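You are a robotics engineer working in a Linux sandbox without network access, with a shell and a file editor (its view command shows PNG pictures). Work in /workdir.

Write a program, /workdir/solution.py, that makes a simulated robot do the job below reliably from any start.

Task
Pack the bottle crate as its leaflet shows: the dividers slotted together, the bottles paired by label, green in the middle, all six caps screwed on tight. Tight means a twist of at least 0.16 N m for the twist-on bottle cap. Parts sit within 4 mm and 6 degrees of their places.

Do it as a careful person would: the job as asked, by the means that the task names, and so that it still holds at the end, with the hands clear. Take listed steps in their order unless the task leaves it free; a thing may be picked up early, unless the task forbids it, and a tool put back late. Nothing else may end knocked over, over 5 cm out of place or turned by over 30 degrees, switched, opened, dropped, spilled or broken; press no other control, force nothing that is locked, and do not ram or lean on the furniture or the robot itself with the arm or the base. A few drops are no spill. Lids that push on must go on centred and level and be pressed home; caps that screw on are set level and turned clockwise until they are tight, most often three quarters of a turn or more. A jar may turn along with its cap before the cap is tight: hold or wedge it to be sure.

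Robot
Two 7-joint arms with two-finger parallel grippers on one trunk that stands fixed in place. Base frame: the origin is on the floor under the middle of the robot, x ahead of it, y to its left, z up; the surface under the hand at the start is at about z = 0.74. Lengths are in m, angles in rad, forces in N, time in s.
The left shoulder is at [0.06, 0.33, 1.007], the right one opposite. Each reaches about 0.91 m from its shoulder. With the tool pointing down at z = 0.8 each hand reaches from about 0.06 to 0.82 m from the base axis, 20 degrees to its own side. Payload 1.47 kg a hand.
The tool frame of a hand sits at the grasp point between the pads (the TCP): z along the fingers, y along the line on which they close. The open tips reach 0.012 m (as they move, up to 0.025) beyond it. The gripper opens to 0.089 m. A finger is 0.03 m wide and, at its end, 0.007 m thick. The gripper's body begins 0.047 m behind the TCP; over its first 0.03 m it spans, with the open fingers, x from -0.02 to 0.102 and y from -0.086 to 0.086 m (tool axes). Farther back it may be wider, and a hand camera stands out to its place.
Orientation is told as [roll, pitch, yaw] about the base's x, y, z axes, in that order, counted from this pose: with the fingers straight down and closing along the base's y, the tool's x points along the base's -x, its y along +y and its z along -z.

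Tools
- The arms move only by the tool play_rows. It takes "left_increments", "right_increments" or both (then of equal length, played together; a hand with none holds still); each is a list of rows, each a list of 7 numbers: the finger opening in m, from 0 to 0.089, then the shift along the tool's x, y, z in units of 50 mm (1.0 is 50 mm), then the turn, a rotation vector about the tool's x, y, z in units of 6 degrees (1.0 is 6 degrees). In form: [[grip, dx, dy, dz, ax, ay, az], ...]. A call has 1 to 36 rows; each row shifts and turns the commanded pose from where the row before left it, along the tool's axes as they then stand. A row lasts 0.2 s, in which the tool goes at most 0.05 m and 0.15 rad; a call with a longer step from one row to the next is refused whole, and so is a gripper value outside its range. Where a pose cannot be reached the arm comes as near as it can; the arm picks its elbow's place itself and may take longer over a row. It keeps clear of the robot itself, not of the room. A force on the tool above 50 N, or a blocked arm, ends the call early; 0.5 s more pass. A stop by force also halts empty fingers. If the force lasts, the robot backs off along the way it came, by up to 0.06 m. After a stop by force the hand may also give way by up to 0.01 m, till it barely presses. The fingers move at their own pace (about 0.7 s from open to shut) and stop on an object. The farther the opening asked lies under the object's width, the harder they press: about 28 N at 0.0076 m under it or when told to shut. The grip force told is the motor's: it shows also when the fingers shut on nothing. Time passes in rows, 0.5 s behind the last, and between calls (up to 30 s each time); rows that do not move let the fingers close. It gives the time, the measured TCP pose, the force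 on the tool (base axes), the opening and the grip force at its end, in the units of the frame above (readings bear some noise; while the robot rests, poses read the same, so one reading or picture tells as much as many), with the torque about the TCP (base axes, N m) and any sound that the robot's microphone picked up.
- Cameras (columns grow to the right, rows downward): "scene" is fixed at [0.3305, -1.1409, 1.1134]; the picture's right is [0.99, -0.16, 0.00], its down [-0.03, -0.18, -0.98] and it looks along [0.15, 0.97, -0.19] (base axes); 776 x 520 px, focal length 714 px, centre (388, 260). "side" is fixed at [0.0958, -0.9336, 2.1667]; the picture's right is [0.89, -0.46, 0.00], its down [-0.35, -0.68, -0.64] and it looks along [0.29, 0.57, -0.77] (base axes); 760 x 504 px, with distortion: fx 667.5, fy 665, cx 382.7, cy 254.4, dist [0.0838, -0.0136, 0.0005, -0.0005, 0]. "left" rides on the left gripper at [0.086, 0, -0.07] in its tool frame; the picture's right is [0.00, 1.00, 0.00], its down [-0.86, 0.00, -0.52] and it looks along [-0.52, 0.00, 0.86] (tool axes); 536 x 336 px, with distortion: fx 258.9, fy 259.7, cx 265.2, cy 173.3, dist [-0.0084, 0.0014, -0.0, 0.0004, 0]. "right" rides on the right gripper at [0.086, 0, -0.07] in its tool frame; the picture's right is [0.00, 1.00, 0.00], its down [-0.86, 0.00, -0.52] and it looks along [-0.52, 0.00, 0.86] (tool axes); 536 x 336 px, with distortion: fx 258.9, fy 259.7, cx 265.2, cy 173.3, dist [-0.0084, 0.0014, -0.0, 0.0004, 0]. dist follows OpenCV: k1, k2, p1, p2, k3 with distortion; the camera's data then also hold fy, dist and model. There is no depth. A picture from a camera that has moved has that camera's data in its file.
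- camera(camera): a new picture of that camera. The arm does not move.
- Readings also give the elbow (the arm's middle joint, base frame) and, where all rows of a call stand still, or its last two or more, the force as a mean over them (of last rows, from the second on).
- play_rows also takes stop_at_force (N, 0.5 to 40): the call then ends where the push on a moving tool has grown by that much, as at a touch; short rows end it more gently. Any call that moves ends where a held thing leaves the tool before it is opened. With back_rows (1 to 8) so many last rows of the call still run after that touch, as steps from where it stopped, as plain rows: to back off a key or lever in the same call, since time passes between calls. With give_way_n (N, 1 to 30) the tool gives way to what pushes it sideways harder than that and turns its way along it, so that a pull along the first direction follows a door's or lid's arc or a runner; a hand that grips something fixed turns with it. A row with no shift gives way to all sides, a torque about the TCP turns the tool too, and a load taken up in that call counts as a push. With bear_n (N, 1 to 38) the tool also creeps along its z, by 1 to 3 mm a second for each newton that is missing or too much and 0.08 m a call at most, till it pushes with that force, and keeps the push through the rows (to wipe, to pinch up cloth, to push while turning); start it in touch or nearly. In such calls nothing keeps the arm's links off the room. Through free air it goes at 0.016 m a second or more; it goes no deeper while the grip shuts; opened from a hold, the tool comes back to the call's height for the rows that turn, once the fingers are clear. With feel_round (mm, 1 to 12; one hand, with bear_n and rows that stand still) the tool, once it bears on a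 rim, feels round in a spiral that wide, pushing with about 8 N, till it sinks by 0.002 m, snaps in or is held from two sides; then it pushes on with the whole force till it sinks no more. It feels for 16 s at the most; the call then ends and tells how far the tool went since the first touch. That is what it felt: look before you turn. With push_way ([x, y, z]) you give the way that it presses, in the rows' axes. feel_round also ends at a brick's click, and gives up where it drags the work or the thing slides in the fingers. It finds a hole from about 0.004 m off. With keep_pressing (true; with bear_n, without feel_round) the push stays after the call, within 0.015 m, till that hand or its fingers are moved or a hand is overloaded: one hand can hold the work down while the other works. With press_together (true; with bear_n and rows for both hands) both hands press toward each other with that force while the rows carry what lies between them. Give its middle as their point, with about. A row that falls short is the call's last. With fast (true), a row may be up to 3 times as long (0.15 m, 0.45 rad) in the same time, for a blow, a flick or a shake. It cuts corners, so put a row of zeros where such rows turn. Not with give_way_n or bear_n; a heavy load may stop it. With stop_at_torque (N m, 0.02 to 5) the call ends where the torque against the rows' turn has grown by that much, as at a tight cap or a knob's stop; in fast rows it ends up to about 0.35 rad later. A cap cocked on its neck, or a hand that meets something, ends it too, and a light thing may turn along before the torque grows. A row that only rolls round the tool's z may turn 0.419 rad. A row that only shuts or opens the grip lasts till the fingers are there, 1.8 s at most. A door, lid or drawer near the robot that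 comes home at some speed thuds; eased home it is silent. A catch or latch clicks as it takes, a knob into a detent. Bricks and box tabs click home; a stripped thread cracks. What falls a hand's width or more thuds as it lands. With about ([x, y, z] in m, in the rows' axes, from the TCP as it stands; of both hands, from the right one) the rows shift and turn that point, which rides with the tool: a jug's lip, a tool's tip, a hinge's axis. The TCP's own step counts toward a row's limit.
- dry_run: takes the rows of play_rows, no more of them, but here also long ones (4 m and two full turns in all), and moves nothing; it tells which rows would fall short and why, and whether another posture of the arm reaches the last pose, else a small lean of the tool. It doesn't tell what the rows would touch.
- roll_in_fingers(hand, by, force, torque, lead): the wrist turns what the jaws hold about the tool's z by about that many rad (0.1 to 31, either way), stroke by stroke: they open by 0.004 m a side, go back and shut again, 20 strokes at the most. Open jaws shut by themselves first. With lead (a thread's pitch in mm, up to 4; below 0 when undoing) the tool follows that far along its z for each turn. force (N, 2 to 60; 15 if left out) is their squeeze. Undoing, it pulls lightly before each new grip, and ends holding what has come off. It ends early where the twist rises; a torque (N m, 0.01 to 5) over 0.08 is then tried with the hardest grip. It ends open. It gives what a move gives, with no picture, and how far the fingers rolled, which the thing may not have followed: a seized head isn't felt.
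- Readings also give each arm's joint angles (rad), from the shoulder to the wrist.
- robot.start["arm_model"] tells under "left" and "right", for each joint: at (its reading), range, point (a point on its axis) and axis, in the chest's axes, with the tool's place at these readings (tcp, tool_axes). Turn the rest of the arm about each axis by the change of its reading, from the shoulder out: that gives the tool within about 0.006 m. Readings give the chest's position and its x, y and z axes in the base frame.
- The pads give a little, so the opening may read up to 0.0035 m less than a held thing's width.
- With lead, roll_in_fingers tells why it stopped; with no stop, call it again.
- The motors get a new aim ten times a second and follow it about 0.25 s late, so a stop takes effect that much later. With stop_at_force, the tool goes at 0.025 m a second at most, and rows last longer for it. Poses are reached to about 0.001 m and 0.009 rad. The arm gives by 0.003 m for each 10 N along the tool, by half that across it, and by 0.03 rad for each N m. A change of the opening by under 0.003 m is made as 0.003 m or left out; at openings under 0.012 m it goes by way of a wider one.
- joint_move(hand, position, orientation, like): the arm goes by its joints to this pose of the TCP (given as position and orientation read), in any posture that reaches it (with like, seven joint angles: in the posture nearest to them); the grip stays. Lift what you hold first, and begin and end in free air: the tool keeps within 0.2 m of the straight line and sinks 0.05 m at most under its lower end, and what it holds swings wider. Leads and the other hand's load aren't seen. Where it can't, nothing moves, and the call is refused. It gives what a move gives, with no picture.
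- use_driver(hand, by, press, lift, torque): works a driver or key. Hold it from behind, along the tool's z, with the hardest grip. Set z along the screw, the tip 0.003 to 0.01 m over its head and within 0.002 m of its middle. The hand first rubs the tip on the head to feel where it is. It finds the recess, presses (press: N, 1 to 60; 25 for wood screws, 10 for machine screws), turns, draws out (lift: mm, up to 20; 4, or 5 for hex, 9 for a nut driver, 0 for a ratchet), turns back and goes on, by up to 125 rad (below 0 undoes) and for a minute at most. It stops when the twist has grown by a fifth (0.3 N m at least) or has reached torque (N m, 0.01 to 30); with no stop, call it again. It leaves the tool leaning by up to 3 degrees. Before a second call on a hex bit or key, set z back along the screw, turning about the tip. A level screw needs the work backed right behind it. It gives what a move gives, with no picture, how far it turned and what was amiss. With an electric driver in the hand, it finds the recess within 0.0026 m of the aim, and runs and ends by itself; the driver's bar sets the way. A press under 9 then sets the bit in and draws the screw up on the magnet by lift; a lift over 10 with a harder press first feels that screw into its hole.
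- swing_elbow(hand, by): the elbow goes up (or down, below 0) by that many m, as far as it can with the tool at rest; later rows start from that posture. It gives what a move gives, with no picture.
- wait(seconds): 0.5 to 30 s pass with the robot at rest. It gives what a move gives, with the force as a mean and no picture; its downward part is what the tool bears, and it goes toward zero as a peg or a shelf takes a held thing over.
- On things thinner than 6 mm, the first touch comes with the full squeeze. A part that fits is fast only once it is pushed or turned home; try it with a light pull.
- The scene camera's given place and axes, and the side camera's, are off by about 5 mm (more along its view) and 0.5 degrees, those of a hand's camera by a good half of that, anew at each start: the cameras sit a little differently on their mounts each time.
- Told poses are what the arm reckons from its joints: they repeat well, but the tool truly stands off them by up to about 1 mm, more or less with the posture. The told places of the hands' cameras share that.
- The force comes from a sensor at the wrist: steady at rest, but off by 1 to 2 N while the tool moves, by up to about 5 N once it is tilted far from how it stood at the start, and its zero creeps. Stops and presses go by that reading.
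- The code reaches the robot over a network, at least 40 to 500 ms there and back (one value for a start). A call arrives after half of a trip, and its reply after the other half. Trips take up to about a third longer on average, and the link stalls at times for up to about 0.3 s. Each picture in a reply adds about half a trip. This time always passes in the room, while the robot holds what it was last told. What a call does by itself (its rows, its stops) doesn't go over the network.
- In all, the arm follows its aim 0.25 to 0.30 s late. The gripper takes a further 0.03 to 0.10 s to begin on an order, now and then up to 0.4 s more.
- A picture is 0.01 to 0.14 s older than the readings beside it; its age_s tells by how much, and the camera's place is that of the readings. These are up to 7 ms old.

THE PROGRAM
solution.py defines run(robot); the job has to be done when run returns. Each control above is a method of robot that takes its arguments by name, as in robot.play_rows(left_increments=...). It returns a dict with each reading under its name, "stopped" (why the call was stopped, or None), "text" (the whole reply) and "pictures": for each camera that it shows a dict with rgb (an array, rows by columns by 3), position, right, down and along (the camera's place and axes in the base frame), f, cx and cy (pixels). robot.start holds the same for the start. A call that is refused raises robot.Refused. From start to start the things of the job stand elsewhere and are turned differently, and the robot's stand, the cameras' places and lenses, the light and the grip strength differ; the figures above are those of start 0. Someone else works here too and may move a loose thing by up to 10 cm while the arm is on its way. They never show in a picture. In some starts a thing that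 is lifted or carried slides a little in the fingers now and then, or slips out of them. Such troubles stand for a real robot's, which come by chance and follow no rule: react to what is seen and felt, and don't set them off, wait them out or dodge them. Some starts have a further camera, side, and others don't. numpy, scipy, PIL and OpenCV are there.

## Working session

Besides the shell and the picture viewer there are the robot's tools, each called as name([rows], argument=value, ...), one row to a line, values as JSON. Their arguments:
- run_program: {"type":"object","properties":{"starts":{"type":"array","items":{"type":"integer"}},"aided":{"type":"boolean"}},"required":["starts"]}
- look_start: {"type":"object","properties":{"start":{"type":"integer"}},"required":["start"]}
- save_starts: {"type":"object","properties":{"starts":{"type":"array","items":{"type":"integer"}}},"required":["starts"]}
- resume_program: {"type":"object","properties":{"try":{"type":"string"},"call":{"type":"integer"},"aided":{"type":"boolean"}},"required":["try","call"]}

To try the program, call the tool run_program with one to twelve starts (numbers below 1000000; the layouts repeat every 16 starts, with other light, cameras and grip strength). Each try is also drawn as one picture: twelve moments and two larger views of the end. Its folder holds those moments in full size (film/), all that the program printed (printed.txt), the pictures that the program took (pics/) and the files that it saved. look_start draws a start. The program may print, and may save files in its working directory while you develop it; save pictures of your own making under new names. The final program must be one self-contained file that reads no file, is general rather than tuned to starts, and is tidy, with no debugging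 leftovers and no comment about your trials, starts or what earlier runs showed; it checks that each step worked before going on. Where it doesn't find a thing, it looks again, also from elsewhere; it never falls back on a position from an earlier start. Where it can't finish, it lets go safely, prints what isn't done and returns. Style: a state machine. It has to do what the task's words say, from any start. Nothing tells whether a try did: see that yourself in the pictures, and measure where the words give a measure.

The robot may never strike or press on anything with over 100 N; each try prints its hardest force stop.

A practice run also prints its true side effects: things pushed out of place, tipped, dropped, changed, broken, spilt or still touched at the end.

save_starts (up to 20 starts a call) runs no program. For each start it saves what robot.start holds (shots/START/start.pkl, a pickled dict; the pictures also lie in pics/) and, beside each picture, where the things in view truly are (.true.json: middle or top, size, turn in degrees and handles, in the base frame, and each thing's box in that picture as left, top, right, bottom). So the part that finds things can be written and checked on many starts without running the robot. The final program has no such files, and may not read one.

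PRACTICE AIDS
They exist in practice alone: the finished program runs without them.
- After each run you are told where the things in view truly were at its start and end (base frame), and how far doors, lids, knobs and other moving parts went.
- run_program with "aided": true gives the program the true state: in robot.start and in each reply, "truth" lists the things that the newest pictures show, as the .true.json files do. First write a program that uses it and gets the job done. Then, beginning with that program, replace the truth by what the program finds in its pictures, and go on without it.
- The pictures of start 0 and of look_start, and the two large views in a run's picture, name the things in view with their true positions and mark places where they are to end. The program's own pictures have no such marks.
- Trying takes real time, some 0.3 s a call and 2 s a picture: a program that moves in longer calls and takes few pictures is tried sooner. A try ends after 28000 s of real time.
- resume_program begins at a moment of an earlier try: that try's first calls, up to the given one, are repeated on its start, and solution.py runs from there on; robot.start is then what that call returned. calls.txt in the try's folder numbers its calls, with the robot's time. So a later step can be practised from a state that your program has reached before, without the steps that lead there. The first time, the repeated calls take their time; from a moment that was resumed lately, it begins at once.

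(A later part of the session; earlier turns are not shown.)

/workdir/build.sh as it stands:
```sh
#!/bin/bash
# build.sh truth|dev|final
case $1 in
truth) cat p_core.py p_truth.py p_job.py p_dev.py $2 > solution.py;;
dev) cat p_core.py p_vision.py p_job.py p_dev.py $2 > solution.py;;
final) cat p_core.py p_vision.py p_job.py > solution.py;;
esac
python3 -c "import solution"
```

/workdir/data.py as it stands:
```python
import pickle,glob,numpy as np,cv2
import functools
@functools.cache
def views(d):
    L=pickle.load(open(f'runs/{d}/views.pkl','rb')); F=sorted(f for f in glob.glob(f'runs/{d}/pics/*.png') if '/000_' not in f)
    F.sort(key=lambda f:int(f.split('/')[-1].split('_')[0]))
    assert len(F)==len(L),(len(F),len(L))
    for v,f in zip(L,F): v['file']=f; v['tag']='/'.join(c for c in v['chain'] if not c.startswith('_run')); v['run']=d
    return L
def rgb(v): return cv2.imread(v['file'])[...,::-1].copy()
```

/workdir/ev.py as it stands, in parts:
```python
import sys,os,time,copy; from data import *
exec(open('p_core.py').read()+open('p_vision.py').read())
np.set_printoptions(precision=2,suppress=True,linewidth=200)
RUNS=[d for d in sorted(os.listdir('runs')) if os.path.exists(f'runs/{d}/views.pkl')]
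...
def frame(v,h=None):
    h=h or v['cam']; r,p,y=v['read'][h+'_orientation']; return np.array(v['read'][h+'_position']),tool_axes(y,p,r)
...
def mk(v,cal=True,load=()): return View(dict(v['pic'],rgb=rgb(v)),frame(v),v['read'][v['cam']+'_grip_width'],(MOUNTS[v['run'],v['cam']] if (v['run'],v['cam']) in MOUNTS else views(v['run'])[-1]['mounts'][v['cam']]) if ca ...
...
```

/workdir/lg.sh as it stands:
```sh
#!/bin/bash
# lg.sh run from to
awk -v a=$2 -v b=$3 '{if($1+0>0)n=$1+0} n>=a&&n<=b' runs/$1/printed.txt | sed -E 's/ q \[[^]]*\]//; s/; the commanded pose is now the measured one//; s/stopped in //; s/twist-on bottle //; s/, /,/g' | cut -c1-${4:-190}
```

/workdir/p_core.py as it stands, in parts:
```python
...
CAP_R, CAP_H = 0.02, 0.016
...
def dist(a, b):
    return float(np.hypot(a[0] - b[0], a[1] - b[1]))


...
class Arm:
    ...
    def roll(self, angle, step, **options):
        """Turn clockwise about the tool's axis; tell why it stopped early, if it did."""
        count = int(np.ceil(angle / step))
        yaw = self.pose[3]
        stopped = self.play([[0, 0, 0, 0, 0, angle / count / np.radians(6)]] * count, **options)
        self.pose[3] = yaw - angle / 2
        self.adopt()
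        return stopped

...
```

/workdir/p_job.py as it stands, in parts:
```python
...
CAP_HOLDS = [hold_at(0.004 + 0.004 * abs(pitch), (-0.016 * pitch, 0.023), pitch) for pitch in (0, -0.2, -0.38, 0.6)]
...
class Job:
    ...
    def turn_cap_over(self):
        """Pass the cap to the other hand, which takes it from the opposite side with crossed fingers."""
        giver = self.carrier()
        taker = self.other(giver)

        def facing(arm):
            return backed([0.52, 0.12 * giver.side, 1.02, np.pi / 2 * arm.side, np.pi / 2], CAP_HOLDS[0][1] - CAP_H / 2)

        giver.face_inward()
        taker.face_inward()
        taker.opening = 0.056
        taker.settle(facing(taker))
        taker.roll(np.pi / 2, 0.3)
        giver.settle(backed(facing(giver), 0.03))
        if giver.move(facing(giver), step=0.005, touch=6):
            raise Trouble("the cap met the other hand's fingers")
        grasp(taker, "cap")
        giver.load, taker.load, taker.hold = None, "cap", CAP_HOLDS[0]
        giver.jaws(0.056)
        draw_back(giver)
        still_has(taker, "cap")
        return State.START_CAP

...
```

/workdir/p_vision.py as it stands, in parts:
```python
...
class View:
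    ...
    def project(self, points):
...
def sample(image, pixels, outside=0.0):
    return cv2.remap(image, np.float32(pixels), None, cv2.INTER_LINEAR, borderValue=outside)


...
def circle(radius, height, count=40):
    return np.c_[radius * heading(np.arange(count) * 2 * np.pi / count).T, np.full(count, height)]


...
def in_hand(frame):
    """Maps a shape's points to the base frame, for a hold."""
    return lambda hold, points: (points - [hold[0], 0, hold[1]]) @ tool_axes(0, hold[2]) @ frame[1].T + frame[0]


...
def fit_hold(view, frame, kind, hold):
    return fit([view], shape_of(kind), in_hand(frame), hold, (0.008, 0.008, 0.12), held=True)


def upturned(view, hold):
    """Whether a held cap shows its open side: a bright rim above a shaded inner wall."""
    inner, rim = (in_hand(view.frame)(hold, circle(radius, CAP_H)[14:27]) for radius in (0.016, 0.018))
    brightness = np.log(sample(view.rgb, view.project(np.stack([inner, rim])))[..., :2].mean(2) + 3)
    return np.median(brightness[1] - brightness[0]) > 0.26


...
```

View /workdir/runs/015_start12/pics/422_right.png

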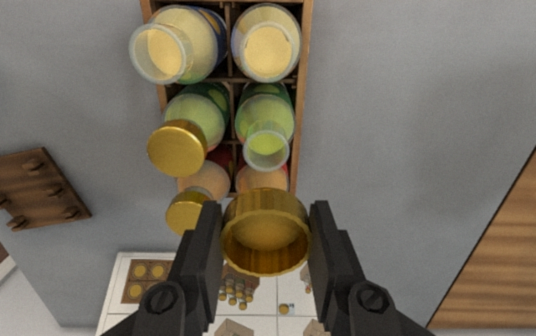

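```bash
cd /workdir && cat ev.py && python3 - <<'E'
import re
s=open('p_vision.py').read()
s=s.replace('circle(radius, CAP_H)[14:27]','circle(radius, CAP_H)[np.arange(-6, 7)]').replace("a bright rim above a shaded inner wall.","a bright far rim above a shaded inner wall.")
open('p_vision.py','w').write(s)
E
./build.sh final; cat > ev_up2.py <<'E'
from ev import *
R={}
for d in RUNS+['015_start12']:
    for v in views(d):
        P=frame(v)[0]; C=[t for t in v['truth'] or [] if 'cap' in t['name']]
        if not C: continue
        t=min(C,key=lambda t:np.linalg.norm(t['centre']-P))
        if dist(t['centre'],P)>.01 or 10<t['tilt']<170: continue
        if v['tag'] in('start_cap','start_cap/home_in') and v['read'][v['cam']+'_grasp_force']>5 and P[2]>.97:
            x=mk(v); f=fit_hold(x,frame(v),'cap',CAP_HOLDS[0])
            inner, rim = (in_hand(x.frame)(f.values, circle(radius, CAP_H)[np.arange(-6, 7)]) for radius in (0.016, 0.018))
            b = np.log(sample(x.rgb, x.project(np.stack([inner, rim])))[..., :2].mean(2) + 3)
            R.setdefault((d,t['tilt']>90),[]).append((round(float(np.median(b[1]-b[0])),2),round(f.support,2)))
for k in sorted(R,key=lambda k:k[1]): print(k,R[k][:8])
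E
python3 ev_up2.py
```

```text
import sys,os,time,copy; from data import *
exec(open('p_core.py').read()+open('p_vision.py').read())
np.set_printoptions(precision=2,suppress=True,linewidth=200)
RUNS=[d for d in sorted(os.listdir('runs')) if os.path.exists(f'runs/{d}/views.pkl')]
KIND={'ripe mango bottle':'red','green mango bottle':'green','mango milk bottle':'blue','twist-on bottle cap':'cap'}
def frame(v,h=None):
    h=h or v['cam']; r,p,y=v['read'][h+'_orientation']; return np.array(v['read'][h+'_position']),tool_axes(y,p,r)
MOUNTS=pickle.load(open('mounts.pkl','rb')) if os.path.exists('mounts.pkl') else {}
def mk(v,cal=True,load=()): return View(dict(v['pic'],rgb=rgb(v)),frame(v),v['read'][v['cam']+'_grip_width'],(MOUNTS[v['run'],v['cam']] if (v['run'],v['cam']) in MOUNTS else views(v['run'])[-1]['mounts'][v['cam']]) if cal else np.zeros(6),load)
def world(v):
    w=v['world']; return World(crate=w['crate'],rack=w['rack'],racked=w['racked'],fitted=w['fitted'],loose=[Thing(k,xy) for k,xy in w['loose']],stage={k:Stage(s) for k,s in w['stage'].items()})
def draw(view,shape,put,values,others=(),sc=2,crop=None):
    im=cv2.resize(view.picture['rgb'],None,fx=sc,fy=sc,interpolation=cv2.INTER_CUBIC)[...,::-1].copy(); hid=view.cover(others)
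    cs,_=cv2.findContours(np.uint8(hid>0),cv2.RETR_LIST,cv2.CHAIN_APPROX_SIMPLE); cv2.drawContours(im,[c*sc for c in cs],-1,(255,255,0),1)
    pts,n,st=evidence(view,shape,lambda p:put(values,p),hid,3); o,w=peaks(st); P=view.project(put(values,pts))
    for p,oo,ww in zip(P,o,w): cv2.circle(im,tuple(int(x) for x in (p+.5)*sc),1,(0,255,0) if ww>.5 and abs(oo)<1.2 else (0,0,255),-1)
    if crop:
        c=(P.mean(0) if len(P) else np.array([268,168]))*sc; im=cv2.getRectSubPix(im,(crop,crop),(float(c[0]),float(c[1])))
    return im
def sheet(ims,cols,out='pics/m.png'):
    ims=list(ims)+[ims[0]*0]*(-len(ims)%cols); cv2.imwrite(out,np.vstack([np.hstack(ims[i:i+cols]) for i in range(0,len(ims),cols)]))
def label(im,t): cv2.putText(im,t,(2,12),0,0.42,(0,255,255)); return imTraceback (most recent call last):
  File "/workdir/ev_up2.py", line 10, in <module>
    x=mk(v); f=fit_hold(x,frame(v),'cap',CAP_HOLDS[0])
                                         ^^^^^^^^^
NameError: name 'CAP_HOLDS' is not defined
```

```bash
cd /workdir && grep -n "arange(-6, 7)" p_vision.py; sed -i 's/CAP_HOLDS\[0\]/np.array([0,.027,0])/' ev_up2.py && python3 ev_up2.py
```

```text
343:    inner, rim = (in_hand(view.frame)(hold, circle(radius, CAP_H)[np.arange(-6, 7)]) for radius in (0.016, 0.018))
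('012_start2', False) [(0.03, np.float64(0.64)), (-0.04, np.float64(0.81)), (-0.02, np.float64(0.86)), (0.01, np.float64(0.84)), (-0.01, np.float64(0.56)), (-0.01, np.float64(0.65))]
('013_start19', False) [(0.0, np.float64(0.88)), (-0.0, np.float64(0.91)), (-0.0, np.float64(0.86)), (-0.02, np.float64(0.89)), (0.0, np.float64(0.68)), (-0.01, np.float64(0.67))]
('013_start21', False) [(-0.01, np.float64(0.92)), (0.01, np.float64(0.92)), (0.02, np.float64(0.86)), (0.01, np.float64(0.86)), (-0.0, np.float64(0.53)), (-0.01, np.float64(0.72))]
('013_start24', False) [(-0.01, np.float64(0.86)), (-0.03, np.float64(0.82)), (0.01, np.float64(0.9)), (-0.01, np.float64(0.86)), (-0.01, np.float64(0.63)), (-0.0, np.float64(0.69))]
('013_start27', False) [(0.07, np.float64(0.79)), (0.13, np.float64(0.88)), (0.05, np.float64(0.68)), (0.04, np.float64(0.81)), (0.03, np.float64(0.64)), (0.05, np.float64(0.7))]
('013_start46', False) [(0.03, np.float64(0.92)), (0.01, np.float64(0.92)), (0.0, np.float64(0.85)), (-0.0, np.float64(0.75)), (0.01, np.float64(0.69)), (0.01, np.float64(0.69))]
('013_start7', False) [(0.04, np.float64(0.8)), (0.03, np.float64(0.82)), (-0.02, np.float64(0.75)), (-0.02, np.float64(0.85)), (-0.01, np.float64(0.58))]
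('014_start12', False) [(0.01, np.float64(0.8)), (0.01, np.float64(0.85)), (-0.02, np.float64(0.87))]
('014_start5', False) [(-0.02, np.float64(0.85)), (0.03, np.float64(0.9)), (0.03, np.float64(0.78)), (-0.0, np.float64(0.75)), (-0.03, np.float64(0.72)), (0.01, np.float64(0.55))]
('014_start8', False) [(0.03, np.float64(0.82)), (0.01, np.float64(0.68)), (-0.02, np.float64(0.66)), (-0.03, np.float64(0.78))]
('014_start12', True) [(0.53, np.float64(0.9)), (0.59, np.float64(0.85)), (0.61, np.float64(0.9)), (0.58, np.float64(0.73)), (0.56, np.float64(0.88)), (0.53, np.float64(0.9)), (0.54, np.float64(0.87)), (0.55, np.float64(0.9))]
('014_start8', True) [(0.45, np.float64(0.76)), (0.5, np.float64(0.74)), (0.45, np.float64(0.64)), (0.44, np.float64(0.57)), (0.48, np.float64(0.71)), (0.53, np.float64(0.54)), (0.42, np.float64(0.8)), (0.37, np.float64(0.67))]
('015_start12', True) [(0.53, np.float64(0.88)), (0.5, np.float64(0.88)), (0.55, np.float64(0.9)), (0.57, np.float64(0.87)), (0.54, np.float64(0.87)), (0.55, np.float64(0.89)), (0.53, np.float64(0.88)), (0.5, np.float64(0.88))]
```

```bash
cd /workdir && python3 - <<'E'
s=open('p_core.py').read()
s=s.replace("count = int(np.ceil(angle / step))","count = int(np.ceil(abs(angle) / step))")
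open('p_core.py','w').write(s)
s=open('p_job.py').read()
s=s.replace("taker.roll(np.pi / 2, 0.3)","taker.roll(np.pi / 2 * giver.side, 0.3)")
open('p_job.py','w').write(s)
E
python3 mkprep.py 014_start12 372 START_CAP "d=j.decide; j.decide=lambda: State.GIVE_UP if j.world.progress()>13 else d()"; ./build.sh dev prep.py
```

```text
(no output)
```

resume_program(try="014_start12", call=371, aided=true)

```text
start 12: the program ran to its end; ended at 940 s after 155 calls; force stops 5, the hardest at 82 N; side effects: none; picture: runs/016_start12/film.png
truly, at the start (base frame, m): bottle crate middle [0.612, -0.054, 0.777], turned 165.0 degrees; long divider middle [0.757, -0.302, 0.779], turned -78.0 degrees; short divider middle [0.675, -0.32, 0.779], turned -78.0 degrees; short divider middle [0.716, -0.311, 0.779], turned -78.0 degrees; ripe mango bottle middle [0.784, 0.137, 0.814], turned 120.0 degrees; ripe mango bottle middle [0.557, 0.345, 0.814], turned -6.0 degrees; green mango bottle middle [0.517, 0.195, 0.814], turned 3.0 degrees; green mango bottle middle [0.649, 0.288, 0.814], turned -10.0 degrees; mango milk bottle middle [0.789, 0.236, 0.814], turned -127.0 degrees; mango milk bottle middle [0.633, 0.12, 0.814], turned -47.0 degrees; twist-on bottle cap middle [0.525, -0.185, 0.748], turned -90.0 degrees; twist-on bottle cap middle [0.501, -0.252, 0.748], turned -9.0 degrees; twist-on bottle cap middle [0.504, -0.35, 0.748], turned 61.0 degrees; twist-on bottle cap middle [0.601, -0.184, 0.748], turned -87.0 degrees; twist-on bottle cap middle [0.608, -0.248, 0.748], turned -91.0 degrees; twist-on bottle cap middle [0.57, -0.34, 0.748], turned -11.0 degrees
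truly, at the end (base frame, m): bottle crate middle [0.57, 0.001, 0.777], turned -180.0 degrees; long divider middle [0.57, 0.0, 0.779], turned 0.0 degrees; short divider middle [0.539, 0.0, 0.779], turned -90.0 degrees; short divider middle [0.602, 0.001, 0.779], turned -90.0 degrees; ripe mango bottle middle [0.634, 0.031, 0.822], turned 6.0 degrees; ripe mango bottle middle [0.633, -0.029, 0.822], turned -90.0 degrees; green mango bottle middle [0.571, -0.031, 0.822], turned -50.0 degrees; green mango bottle middle [0.54, 0.15, 0.814], turned 79.0 degrees; mango milk bottle middle [0.506, 0.033, 0.822], turned -102.0 degrees; mango milk bottle middle [0.508, -0.032, 0.822], turned -48.0 degrees; twist-on bottle cap middle [0.634, 0.031, 0.892], turned -82.0 degrees; twist-on bottle cap middle [0.54, 0.15, 0.884], turned 97.0 degrees; twist-on bottle cap middle [0.504, -0.35, 0.748], turned 61.0 degrees; twist-on bottle cap middle [0.633, -0.029, 0.892], turned -73.0 degrees; twist-on bottle cap middle [0.571, -0.031, 0.892], turned -107.0 degrees; twist-on bottle cap middle [0.57, -0.34, 0.748], turned -11.0 degrees
                                                                                                                                                                                                                                                                                                                                                                                                                                                                                                                                                                                                                                                                                                                                                                                                                                                                                                                                                                                                                                                                                                                                                                                                                                                                                                            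                                                                                                                                                                                                                                                                                                                                                                                                                                                                                                                                                                                                                                                                                                                                                                                                                                                                                                                                                                                                                                                                                                                                                                                                                                troubles {12: 8} calls 155 pics 47 clock 939.9 real 436
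```

```bash
cd /workdir && ./lg.sh 016_start12 1 75 230
```

```text
1 638 start_cap/travel/move R [0.5698,0.0318,0.9959] [0,0,1] F [-0.6,-0.1,0.0] T [0.02,-0.09,-0.01] w 0.0395 28.0 
2 PIC right start_cap held? cap [-0.2  0.2 18.9] tilt 180
3 642 turn_cap_over/face_inward/park/travel/move R [0.549,-0.4202,1.0798] [0,0,-28] F [-0.5,-0.1,0.3] T [0.03,-0.08,0.0] w 0.0395 27.7 
4 644 turn_cap_over/face_inward/swing R [0.5205,-0.3294,1.0502] [117,90,27] F [1.4,1.6,-0.5] T [0.05,-0.01,0.21] w 0.0395 27.9 
5 646 turn_cap_over/face_inward/swing L [0.5203,0.3299,1.0501] [-171,90,-81] F [-0.5,0.4,-0.2] T [-0.03,-0.01,0.09] w 0.0887 0.1 
6 652 turn_cap_over/settle/move L [0.5179,-0.1017,1.0192] [171,90,-98] F [-0.1,0.4,-0.6] T [-0.08,-0.01,0.03] w 0.0557 0.1 
7 653 turn_cap_over/settle/move L [0.5198,-0.1007,1.0198] [176,90,-94] F [-0.5,0.1,-0.2] T [-0.03,0.0,0.09] w 0.0557 0.2 
8 655 turn_cap_over/roll L [0.52,-0.1004,1.0202] [90,0,180] F [-0.6,0.1,-0.2] T [-0.03,-0.01,0.11] w 0.0557 0.1 
9 658 turn_cap_over/settle/move R [0.5185,-0.1701,1.0193] [64,90,-26] F [1.6,1.4,-0.4] T [0.06,-0.02,0.24] w 0.0395 28.3 
10 659 turn_cap_over/settle/move R [0.5208,-0.1691,1.0206] [68,90,-22] F [1.6,1.2,-0.1] T [0.0,-0.02,0.24] w 0.0395 28.0 
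11 660 turn_cap_over/settle/move R [0.5198,-0.1683,1.0192] [68,90,-22] F [1.5,1.3,-0.1] T [0.01,-0.02,0.23] w 0.0395 27.8 
12 662 turn_cap_over/move R [0.5196,-0.1387,1.0195] [70,90,-20] F [1.2,1.4,0.2] T [-0.04,-0.02,0.17] w 0.0395 27.7 
13 664 turn_cap_over/grasp/jaws L [0.5201,-0.1003,1.0199] [90,0,180] F [-0.5,0.2,-0.5] T [-0.09,0.0,0.13] w 0.0395 27.0 
14 665 turn_cap_over/jaws R [0.5198,-0.139,1.0195] [84,90,-6] F [1.3,1.4,0.4] T [-0.07,-0.02,0.19] w 0.0557 0.0 
15 667 turn_cap_over/draw_back/move R [0.52,-0.2391,1.0196] [76,90,-14] F [1.5,1.3,0.2] T [-0.04,-0.01,0.23] w 0.0557 0.0 
16 671 start_cap/use/park/travel/move R [0.5502,-0.4211,1.0801] [0,0,-90] F [-1.0,0.2,0.4] T [-0.07,-0.14,-0.01] w 0.0557 0.1 
17 672 start_cap/use/park/swing R [0.5503,-0.4205,1.0799] [0,0,-135] F [-0.8,0.0,0.4] T [0.0,-0.12,-0.01] w 0.0557 0.0 
18 682 start_cap/travel/move L [0.5561,-0.0034,1.0022] [0,24,-120] F [-0.2,-0.9,0.7] T [0.07,0.01,0.02] w 0.0395 27.9 
19 684 start_cap/travel/move L [0.5694,0.0319,0.9937] [0,0,-66] F [-0.3,0.1,-0.2] T [-0.03,-0.03,0.01] w 0.0395 27.2 
20 PIC left start_cap held? cap [-0.1  0.5 13.7] tilt 1
   FIT bottle's top in cell (0,1) [0.5708 0.0341] sup 0.94 doubt 0.13 green mango bottle err [0.8 1.1]
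21 686 start_cap/settle/move L [0.5704,0.0348,0.9335] [0,0,-66] F [-0.1,0.1,-0.1] T [-0.01,0.0,0.01] w 0.0395 27.3 
22 687 start_cap/settle/move L [0.5704,0.0332,0.9347] [0,0,-66] F [-0.1,0.2,0.0] T [-0.02,-0.01,0.01] w 0.0395 27.7 
23 688 start_cap/settle/move L [0.5714,0.0344,0.9349] [0,0,-67] F [0.0,0.2,0.2] T [-0.02,0.01,0.01] w 0.0395 27.4 
24 689 start_cap/feel L [0.5714,0.0344,0.9349] [0,0,-67] F [-0.3,0.2,0.0] T [-0.02,-0.04,0.01] w 0.0395 27.6 
25 692 start_cap/move L [0.5706,0.0338,0.9077] [-1,0,-67] F [-1.2,0.1,0.6] T [-0.13,0.06,-0.01] w 0.0395 27.8 row 11 (left hand): TOUCH
26 696 start_cap/roll L [0.5717,0.0338,0.9055] [0,0,53] F [-1.6,-0.5,6.1] T [0.03,0.06,0.07] w 0.0395 27.4 
27 698 start_cap/move L [0.5715,0.0337,0.9084] [0,0,52] F [-0.2,0.1,-0.1] T [-0.01,-0.02,0.01] w 0.0395 26.8 
28 699 start_cap/feel L [0.5716,0.0336,0.9086] [0,0,52] F [-0.2,0.4,-0.3] T [-0.05,-0.02,0.01] w 0.0395 27.5 
29 701 start_cap/move L [0.5716,0.0344,0.9385] [0,0,52] F [-0.1,0.1,-0.2] T [-0.01,-0.02,0.01] w 0.0395 27.1 
30 708 start_cap/travel/move L [0.5703,0.0321,0.9933] [0,0,-66] F [-0.2,0.1,-0.2] T [-0.01,-0.01,0.0] w 0.0395 27.8 
31 PIC left start_cap held? cap [-0.  -0.3 14.3] tilt 0
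   FIT bottle's top in cell (0,1) [0.561  0.0277] sup 0.13 doubt 0.52 green mango bottle err [-9.  -4.3]
START_CAP: the bottle's top in cell (0,1) is not seen
32 712 recover/clear_hands/park/travel/move L [0.5494,0.4179,1.079] [0,0,-66] F [0.0,0.4,-4.1] T [-0.04,0.01,0.01] w 0.0395 27.8 
33 717 survey/look_down/travel/move L [0.4797,0.3553,1.0995] [0,31,-176] F [0.1,-0.2,-3.2] T [0.02,0.28,0.04] w 0.0395 27.4 
34 PIC left survey/look_down held? cap [ 0.3 -0.2 13.6] tilt 31
35 719 survey/look_down/travel/move L [0.731,0.3302,1.0984] [0,31,-180] F [0.6,-0.5,-2.0] T [0.03,0.32,0.03] w 0.0395 27.6 
36 PIC left survey/look_down held? cap [-0.4  1.2 14.2] tilt 29
37 722 survey/look_down/travel/move L [0.5554,0.1266,1.0978] [0,31,158] F [0.4,0.4,-3.3] T [0.05,0.26,-0.01] w 0.0395 27.0 
38 PIC left survey/look_down held? cap [ 0.3  0.9 14. ] tilt 29
39 724 survey/use/park/travel/move L [0.5492,0.4194,1.0802] [0,0,158] F [0.2,-0.3,-3.5] T [0.01,-0.02,0.01] w 0.0395 27.2 
40 727 survey/look_down/travel/move R [0.4612,-0.0596,1.0999] [0,31,-146] F [-0.3,0.0,-0.6] T [0.02,-0.09,-0.02] w 0.0883 0.1 
41 PIC right survey/look_down 
42 729 survey/look_down/travel/move R [0.6734,-0.14,1.1009] [0,31,-163] F [-0.4,-0.2,0.3] T [0.04,-0.05,0.0] w 0.0883 0.0 
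43 PIC right survey/look_down 
44 732 survey/look_down/travel/move R [0.4896,-0.2873,1.0994] [0,31,-174] F [-0.4,-0.2,-0.1] T [0.02,-0.05,0.01] w 0.0883 0.1 
45 PIC right survey/look_down 
46 736 put_down/use/park/travel/move R [0.5499,-0.4191,1.0799] [0,0,-174] F [-0.6,0.0,0.0] T [0.0,-0.09,-0.01] w 0.0883 0.1 
47 738 put_down/use/park/swing R [0.5498,-0.4205,1.0801] [0,0,-135] F [-0.6,-0.4,0.4] T [0.07,-0.08,0.0] w 0.0883 0.0 
48 742 put_down/stand/travel/move L [0.5398,0.1555,0.878] [0,1,-143] F [-0.7,1.3,-0.7] T [0.02,-0.01,0.02] w 0.0409 27.4 stops so far: 1,the hardest at 64 N | row 16 (left hand): the force on the tool passed its limit at 64 N (the
PUT_DOWN: row 16 (left hand): the force on the tool passed its limit at 64 N (the readings are from after the stop)
49 744 recover/clear_hands/park/travel/move L [0.5505,0.4192,1.0807] [0,0,-143] F [-0.2,-0.3,-4.0] T [0.01,-0.04,0.01] w 0.0405 27.9 stops so far: 1,the hardest at 64 N
50 747 survey/look_down/travel/move L [0.4807,0.356,1.1003] [0,31,-177] F [0.1,-0.5,-2.8] T [0.05,0.21,0.05] w 0.0405 28.2 stops so far: 1,the hardest at 64 N
51 PIC left survey/look_down held? cap [ 0.9  0.9 -4.9] tilt 22
52 750 survey/look_down/travel/move L [0.7293,0.3299,1.1005] [0,31,180] F [0.1,-0.3,-3.2] T [0.03,0.16,0.04] w 0.0395 28.0 stops so far: 1,the hardest at 64 N
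53 PIC left survey/look_down held? cap [ 5.2 -0.1 -3.3] tilt 13
54 753 survey/look_down/travel/move L [0.5558,0.1267,1.0998] [0,31,157] F [-0.2,0.1,-3.3] T [0.04,0.11,0.03] w 0.0395 28.1 stops so far: 1,the hardest at 64 N
55 PIC left survey/look_down held? cap [ 5.8  0.3 -2.6] tilt 12
56 756 survey/use/park/travel/move L [0.5506,0.4199,1.0797] [0,0,157] F [-0.3,0.0,-3.9] T [-0.03,-0.09,0.01] w 0.0391 27.9 stops so far: 1,the hardest at 64 N
57 759 survey/look_down/travel/move R [0.461,-0.0584,1.0996] [0,31,-146] F [-0.3,-0.2,-0.3] T [0.03,-0.07,0.0] w 0.0883 0.1 stops so far: 1,the hardest at 64 N
58 PIC right survey/look_down 
59 762 survey/look_down/travel/move R [0.672,-0.1393,1.1007] [0,31,-163] F [-0.8,-0.1,-0.3] T [0.02,-0.13,-0.02] w 0.0883 0.2 stops so far: 1,the hardest at 64 N
60 PIC right survey/look_down 
61 765 survey/look_down/travel/move R [0.4901,-0.286,1.1] [0,31,-174] F [-0.8,-0.1,-0.3] T [0.02,-0.11,0.0] w 0.0883 0.1 stops so far: 1,the hardest at 64 N
62 PIC right survey/look_down 
63 768 put_down/use/park/travel/move R [0.5498,-0.4194,1.0803] [0,0,-174] F [-1.4,-0.1,-1.0] T [0.0,-0.21,-0.01] w 0.0883 0.1 stops so far: 1,the hardest at 64 N
64 770 put_down/use/park/swing R [0.5503,-0.4196,1.0801] [0,0,-135] F [-0.8,-0.4,0.3] T [0.06,-0.11,-0.01] w 0.0883 0.1 stops so far: 1,the hardest at 64 N
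65 774 put_down/stand/travel/move L [0.5437,0.1601,0.8787] [-1,1,-144] F [-0.9,1.1,0.5] T [0.11,0.15,-0.01] w 0.0409 27.5 stops so far: 2,the hardest at 64 N | row 16 (left hand): the force on the tool passed its limit at 56 N (th
PUT_DOWN: row 16 (left hand): the force on the tool passed its limit at 56 N (the readings are from after the stop)
66 777 recover/clear_hands/park/travel/move L [0.5467,0.4191,1.0791] [0,1,-144] F [-0.2,0.0,-4.2] T [0.01,-0.02,0.02] w 0.0395 23.6 stops so far: 2,the hardest at 64 N
67 779 survey/look_down/travel/move L [0.477,0.3549,1.0984] [0,31,-176] F [0.1,-0.3,-3.4] T [0.03,0.21,0.05] w 0.0391 22.8 stops so far: 2,the hardest at 64 N
68 PIC left survey/look_down held? cap [-1.2 -0.3 -3.8] tilt 27
69 781 survey/look_down/travel/move L [0.7279,0.3297,1.101] [0,32,-180] F [0.1,-0.7,-2.4] T [0.06,0.24,0.06] w 0.0391 22.4 stops so far: 2,the hardest at 64 N
70 PIC left survey/look_down held? cap [-1.9 -0.3 -2.4] tilt 27
71 784 survey/look_down/travel/move L [0.5528,0.1262,1.0987] [0,31,158] F [0.6,0.6,-3.2] T [0.03,0.26,-0.02] w 0.0391 22.0 stops so far: 2,the hardest at 64 N
72 PIC left survey/look_down held? cap [-0.4  1.2 -4.1] tilt 27
73 786 survey/use/park/travel/move L [0.5474,0.4198,1.0795] [0,1,158] F [0.2,-0.4,-4.1] T [0.07,0.02,0.03] w 0.0391 22.7 stops so far: 2,the hardest at 64 N
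74 789 survey/look_down/travel/move R [0.4617,-0.059,1.0997] [0,31,-146] F [-0.3,-0.3,0.0] T [0.02,-0.05,-0.01] w 0.0883 0.2 stops so far: 2,the hardest at 64 N
75 PIC right survey/look_down 
```

```bash
cd /workdir && python3 - <<'E'
from data import *
for v in views('016_start12')[:5]:
    print(v['n'],v['file'],v['read']['left_position'],v['read']['left_ft_force'],[(t['name'][:5],np.round(t['centre'],4).tolist(),t['tilt']) for t in v['truth'] if ('green' in t['name'] or 'cap' in t['name']) and t['centre'][1]>0])
E
grep -E "PIC right start_cap" runs/014_start5/printed.txt | head -6; for r in 014_start5 014_start12 014_start8 013_start27 013_start19; do echo $r; grep -A2 -E "start_cap/roll" runs/$r/printed.txt | sed -E 's/ q \[[^]]*\]//; s/, /,/g' | cut -c1-150 | head -8; done; grep -A4 -E "^25 " runs/016_start12/printed.txt | cut -c1-400; sed -n 394,403p runs/016_start12/calls.txt | cut -c1-300
```

```text
2 runs/016_start12/pics/422_right.png [0.5502, 0.4191, 1.0804] [0.1, 0.1, -0.2] [('green', [0.57, 0.033, 0.822], 0), ('twist', [0.634, 0.031, 0.892], 0), ('twist', [0.57, 0.032, 0.977], 180)]
20 runs/016_start12/pics/441_left.png [0.5694, 0.0319, 0.9937] [-0.3, 0.1, -0.2] [('green', [0.57, 0.033, 0.822], 0), ('twist', [0.634, 0.031, 0.892], 0), ('twist', [0.57, 0.032, 0.98], 1)]
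31 runs/016_start12/pics/453_left.png [0.5703, 0.0321, 0.9933] [-0.2, 0.1, -0.2] [('green', [0.57, 0.032, 0.909], 0), ('twist', [0.634, 0.031, 0.892], 0), ('twist', [0.57, 0.032, 0.979], 0)]
34 runs/016_start12/pics/456_left.png [0.4797, 0.3553, 1.0995] [0.1, -0.2, -3.2] [('green', [0.523, 0.358, 1.028], 31), ('twist', [0.634, 0.031, 0.892], 0), ('twist', [0.487, 0.356, 1.088], 31)]
36 runs/016_start12/pics/458_left.png [0.731, 0.3302, 1.0984] [0.6, -0.5, -2.0] [('green', [0.771, 0.329, 1.025], 29), ('twist', [0.634, 0.031, 0.892], 0), ('twist', [0.738, 0.329, 1.086], 29)]
310 PIC right start_cap held? twist-on bottle cap [ 0.  -0.9 17.7] tilt 0
331 PIC right start_cap held? twist-on bottle cap [-0.1 -0.9 20.8] tilt 0
354 PIC right start_cap held? twist-on bottle cap [ 0.7 -0.7 19.1] tilt 0
375 PIC right start_cap held? twist-on bottle cap [ 0.9  0.2 17.3] tilt 0
398 PIC right start_cap held? twist-on bottle cap [ 0.6 -1.  18.3] tilt 0
422 PIC right start_cap held? twist-on bottle cap [ 1.4 -0.6 18.7] tilt 0
014_start5
314 604 start_cap/roll R [0.6382,-0.0207,0.9098] [0,0,113] F [-1.1,-0.7,5.8] T [-0.16,0.06,0.07] w 0.04 22.3 
315 606 start_cap/move R [0.6379,-0.0208,0.9099] [0,0,113] F [0.3,0.6,-3.3] T [-0.08,-0.07,0.0] w 0.04 23.4 
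316 607 start_cap/feel R [0.6378,-0.0209,0.9109] [0,0,113] F [0.2,0.6,-3.9] T [-0.1,0.01,0.0] w 0.0397 22.7 
--
337 649 start_cap/roll R [0.6213,0.0396,0.9108] [0,0,118] F [-1.0,0.1,3.7] T [0.0,0.0,0.05] w 0.04 23.1 
338 651 start_cap/move R [0.6207,0.039,0.9115] [0,0,118] F [-0.1,0.6,-4.1] T [-0.09,-0.04,0.01] w 0.04 22.6 
339 652 start_cap/feel R [0.6211,0.039,0.9126] [0,0,118] F [0.4,0.4,-4.4] T [-0.07,0.04,0.01] w 0.04 23.2 
--
014_start12
283 487 start_cap/roll R [0.6337,-0.0301,0.9104] [0,0,112] F [-2.1,-1.2,4.8] T [-0.05,-0.03,0.02] w 0.0395 27.6 
284 488 start_cap/move R [0.6332,-0.0294,0.9109] [0,0,112] F [-1.0,-0.2,-3.3] T [0.02,-0.14,-0.01] w 0.0395 27.6 
285 490 start_cap/feel R [0.6332,-0.0295,0.9118] [0,0,112] F [-0.6,0.0,-3.5] T [-0.01,-0.08,0.0] w 0.0395 27.5 
--
306 526 start_cap/roll R [0.6349,0.0306,0.9104] [0,0,117] F [-1.4,-0.6,5.9] T [0.02,-0.08,0.03] w 0.0401 27.7 
307 528 start_cap/move R [0.634,0.0312,0.9105] [0,0,117] F [-0.2,-0.2,-2.3] T [-0.01,-0.18,-0.03] w 0.0401 28.2 
308 529 start_cap/feel R [0.634,0.0312,0.9111] [0,0,117] F [-0.8,0.1,-3.6] T [-0.02,-0.12,-0.01] w 0.0401 27.6 
--
014_start8
302 566 start_cap/roll R [0.6292,-0.0288,0.907] [0,0,113] F [0.0,-1.6,4.6] T [-0.06,0.12,0.07] w 0.0395 27.9 
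303 568 start_cap/move R [0.6288,-0.0291,0.9071] [0,0,112] F [2.7,0.5,-2.7] T [0.16,-0.22,-0.01] w 0.0395 27.9 
304 569 start_cap/feel R [0.6289,-0.0292,0.9071] [0,0,112] F [2.6,0.4,-2.6] T [0.15,-0.23,-0.01] w 0.0395 28.0 
--
325 608 start_cap/roll R [0.6341,0.0316,0.9102] [0,0,117] F [0.1,-0.7,4.6] T [-0.02,0.04,0.08] w 0.0395 27.4 
326 609 start_cap/move R [0.6335,0.0316,0.9104] [0,0,117] F [0.1,-0.1,-3.3] T [0.05,-0.09,-0.01] w 0.0395 28.1 
327 610 start_cap/feel R [0.6337,0.0314,0.9108] [0,0,117] F [-0.2,-0.2,-4.4] T [0.03,-0.02,0.0] w 0.0395 27.2 
--
013_start27
280 475 start_cap/roll R [0.6057,0.0133,0.9099] [-1,0,117] F [0.7,0.4,3.3] T [0.01,-0.08,0.05] w 0.04 24.2 
281 476 start_cap/jaws R [0.6044,0.0132,0.907] [0,0,118] F [-0.2,-0.1,0.2] T [0.03,-0.02,0.01] w 0.0518 0.1 
282 477 start_cap/move R [0.6042,0.0128,0.9497] [0,0,118] F [0.0,-0.2,0.1] T [0.04,0.02,0.0] w 0.0518 0.2 
--
299 507 start_cap/roll R [0.604,0.0765,0.9098] [0,0,122] F [-0.8,-0.5,4.2] T [-0.01,0.09,0.08] w 0.0396 24.2 
300 509 start_cap/jaws R [0.604,0.0765,0.9097] [0,0,122] F [-0.1,-0.2,0.2] T [0.04,0.0,0.01] w 0.0518 0.0 
301 510 start_cap/move R [0.6046,0.076,0.9463] [0,0,122] F [0.0,0.0,0.0] T [0.02,0.0,0.01] w 0.0518 0.0 
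--
013_start19
262 415 start_cap/roll R [0.6264,-0.0151,0.9105] [0,0,114] F [0.8,0.8,3.1] T [0.13,-0.25,0.06] w 0.04 23.2 
263 416 start_cap/jaws R [0.6253,-0.0154,0.9066] [0,0,114] F [-0.2,-0.6,0.0] T [0.07,-0.02,0.0] w 0.0517 0.1 
264 417 start_cap/move R [0.6252,-0.0158,0.9502] [0,0,114] F [-0.4,0.1,-0.1] T [-0.03,-0.06,0.0] w 0.0517 0.0 
--
281 446 start_cap/roll R [0.6277,0.0448,0.9094] [0,0,118] F [0.6,1.3,3.7] T [0.1,-0.06,0.02] w 0.0396 22.7 
282 447 start_cap/jaws R [0.6278,0.0449,0.9093] [0,0,118] F [-0.2,-0.3,0.3] T [0.03,-0.02,0.0] w 0.0517 0.0 
283 448 start_cap/move R [0.6273,0.0445,0.9471] [0,0,119] F [-0.2,-0.4,-0.3] T [0.06,-0.03,0.01] w 0.0517 0.1 
--
25 692 start_cap/move L [0.5706, 0.0338, 0.9077] [-1, 0, -67] F [-1.2, 0.1, 0.6] T [-0.13, 0.06, -0.01] w 0.0395 27.8 q [1.4, 1.2, -1.5, 1.5, 1.2, 1.6, 1.9] stopped in row 11 (left hand): TOUCH
26 696 start_cap/roll L [0.5717, 0.0338, 0.9055] [0, 0, 53] F [-1.6, -0.5, 6.1] T [0.03, 0.06, 0.07] w 0.0395 27.4 q [1.2, 0.6, -0.8, 1.6, 0.5, 1.2, -2.0] 
27 698 start_cap/move L [0.5715, 0.0337, 0.9084] [0, 0, 52] F [-0.2, 0.1, -0.1] T [-0.01, -0.02, 0.01] w 0.0395 26.8 q [1.1, 0.6, -0.8, 1.6, 0.5, 1.2, -2.0] 
28 699 start_cap/feel L [0.5716, 0.0336, 0.9086] [0, 0, 52] F [-0.2, 0.4, -0.3] T [-0.05, -0.02, 0.01] w 0.0395 27.5 q [1.1, 0.6, -0.8, 1.6, 0.5, 1.2, -2.0] 
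29 701 start_cap/move L [0.5716, 0.0344, 0.9385] [0, 0, 52] F [-0.1, 0.1, -0.2] T [-0.01, -0.02, 0.01] w 0.0395 27.1 q [1.1, 0.6, -0.8, 1.5, 0.4, 1.2, -2.0] 
394 688.0 s play_rows
395 689.3 s play_rows
396 692.3 s play_rows
397 696.0 s play_rows
398 698.1 s play_rows
399 699.4 s play_rows
400 701.0 s play_rows
401 708.5 s play_rows
402 708.7 s camera
403 712.3 s play_rows
```

```bash
cd /workdir && cat > ev_held.py <<'E'
from ev import *
R={}
for d in RUNS:
    for v in views(d):
        P,A=frame(v); C=[t for t in v['truth'] or [] if 'cap' in t['name']]
        if not C: continue
        t=min(C,key=lambda t:np.linalg.norm(t['centre']-P))
        if dist(t['centre'],P)>.01 or 10<t['tilt']<170: continue
        if v['tag'] in('start_cap','start_cap/home_in') and v['read'][v['cam']+'_grasp_force']>5 and P[2]>.97:
            f=fit_hold(mk(v),frame(v),'cap',np.array([0,.027,0])); c=(t['centre']-P)@A
            R.setdefault(d,[]).append([(f.values[0]-c[0])*1e3,(f.values[1]-c[2]-.008)*1e3,f.values[2]*57.3,c[0]*1e3,c[2]*1e3-19])
for k in R: a=np.array(R[k]); print(k,len(a),'mean',a.mean(0),'max',np.abs(a).max(0))
E
python3 ev_held.py; grep -hE "start_cap/move.*TOUCH" runs/01[234]_*/printed.txt | sed -E 's/.*R \[[^,]*, [^,]*, ([0-9.]*)\].*/\1/' | awk '{printf "%.3f\n",$1}' | sort | uniq -c | tr '\n' ' '; echo;  grep -hE "start_cap/roll" runs/01[234]_*/printed.txt | sed -E 's/.*R \[[^,]*, [^,]*, ([0-9.]*)\].*/\1/' | awk '{printf "%.3f\n",$1}' | sort | uniq -c | tr '\n' ' '
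```

```text
012_start2 6 mean [-0.5  -0.74 -0.64  0.91  0.05] max [1.03 1.27 1.67 1.34 0.6 ]
013_start19 6 mean [-0.73 -0.02 -0.42 -0.26 -0.05] max [1.7  0.7  1.43 1.01 0.8 ]
013_start21 6 mean [-1.38  0.02  0.45  0.17 -0.5 ] max [2.22 0.45 1.52 1.43 1.4 ]
013_start24 6 mean [-0.57  0.68  0.34  0.96 -0.22] max [1.22 0.98 1.02 1.73 0.5 ]
013_start27 6 mean [-1.23 -0.73 -0.97  1.05 -0.35] max [1.62 1.87 2.93 1.51 0.89]
013_start46 6 mean [-0.17  0.11 -0.1   0.85 -0.09] max [0.88 1.12 0.95 2.3  0.51]
013_start7 5 mean [ 0.1  -1.28 -1.86  0.15 -1.  ] max [1.34 2.57 3.47 1.37 3.8 ]
014_start12 39 mean [-0.49 -1.24 -0.47  1.17 -0.59] max [1.06 2.23 2.47 2.75 2.3 ]
014_start5 6 mean [-0.19  0.45 -0.01  0.58 -0.35] max [0.59 2.09 2.25 1.42 1.8 ]
014_start8 34 mean [-0.89 -0.52 -2.11  0.99 -0.76] max [2.22 2.59 5.26 2.34 3.5 ]
015_start12 6 mean [-0.66 -1.56 -0.5   0.22 -0.45] max [0.91 1.97 1.09 0.46 1.1 ]
016_start12 3 mean [-0.42 -0.78  0.16 -0.12 -3.37] max [0.73 2.3  0.93 0.24 5.3 ]
      1 0.908       1 0.909       5 0.911      37 0.912      10 0.913       9 0.921      28 0.922      29 0.923 
      1 0.906       1 0.907       7 0.909      35 0.910      10 0.911 
```

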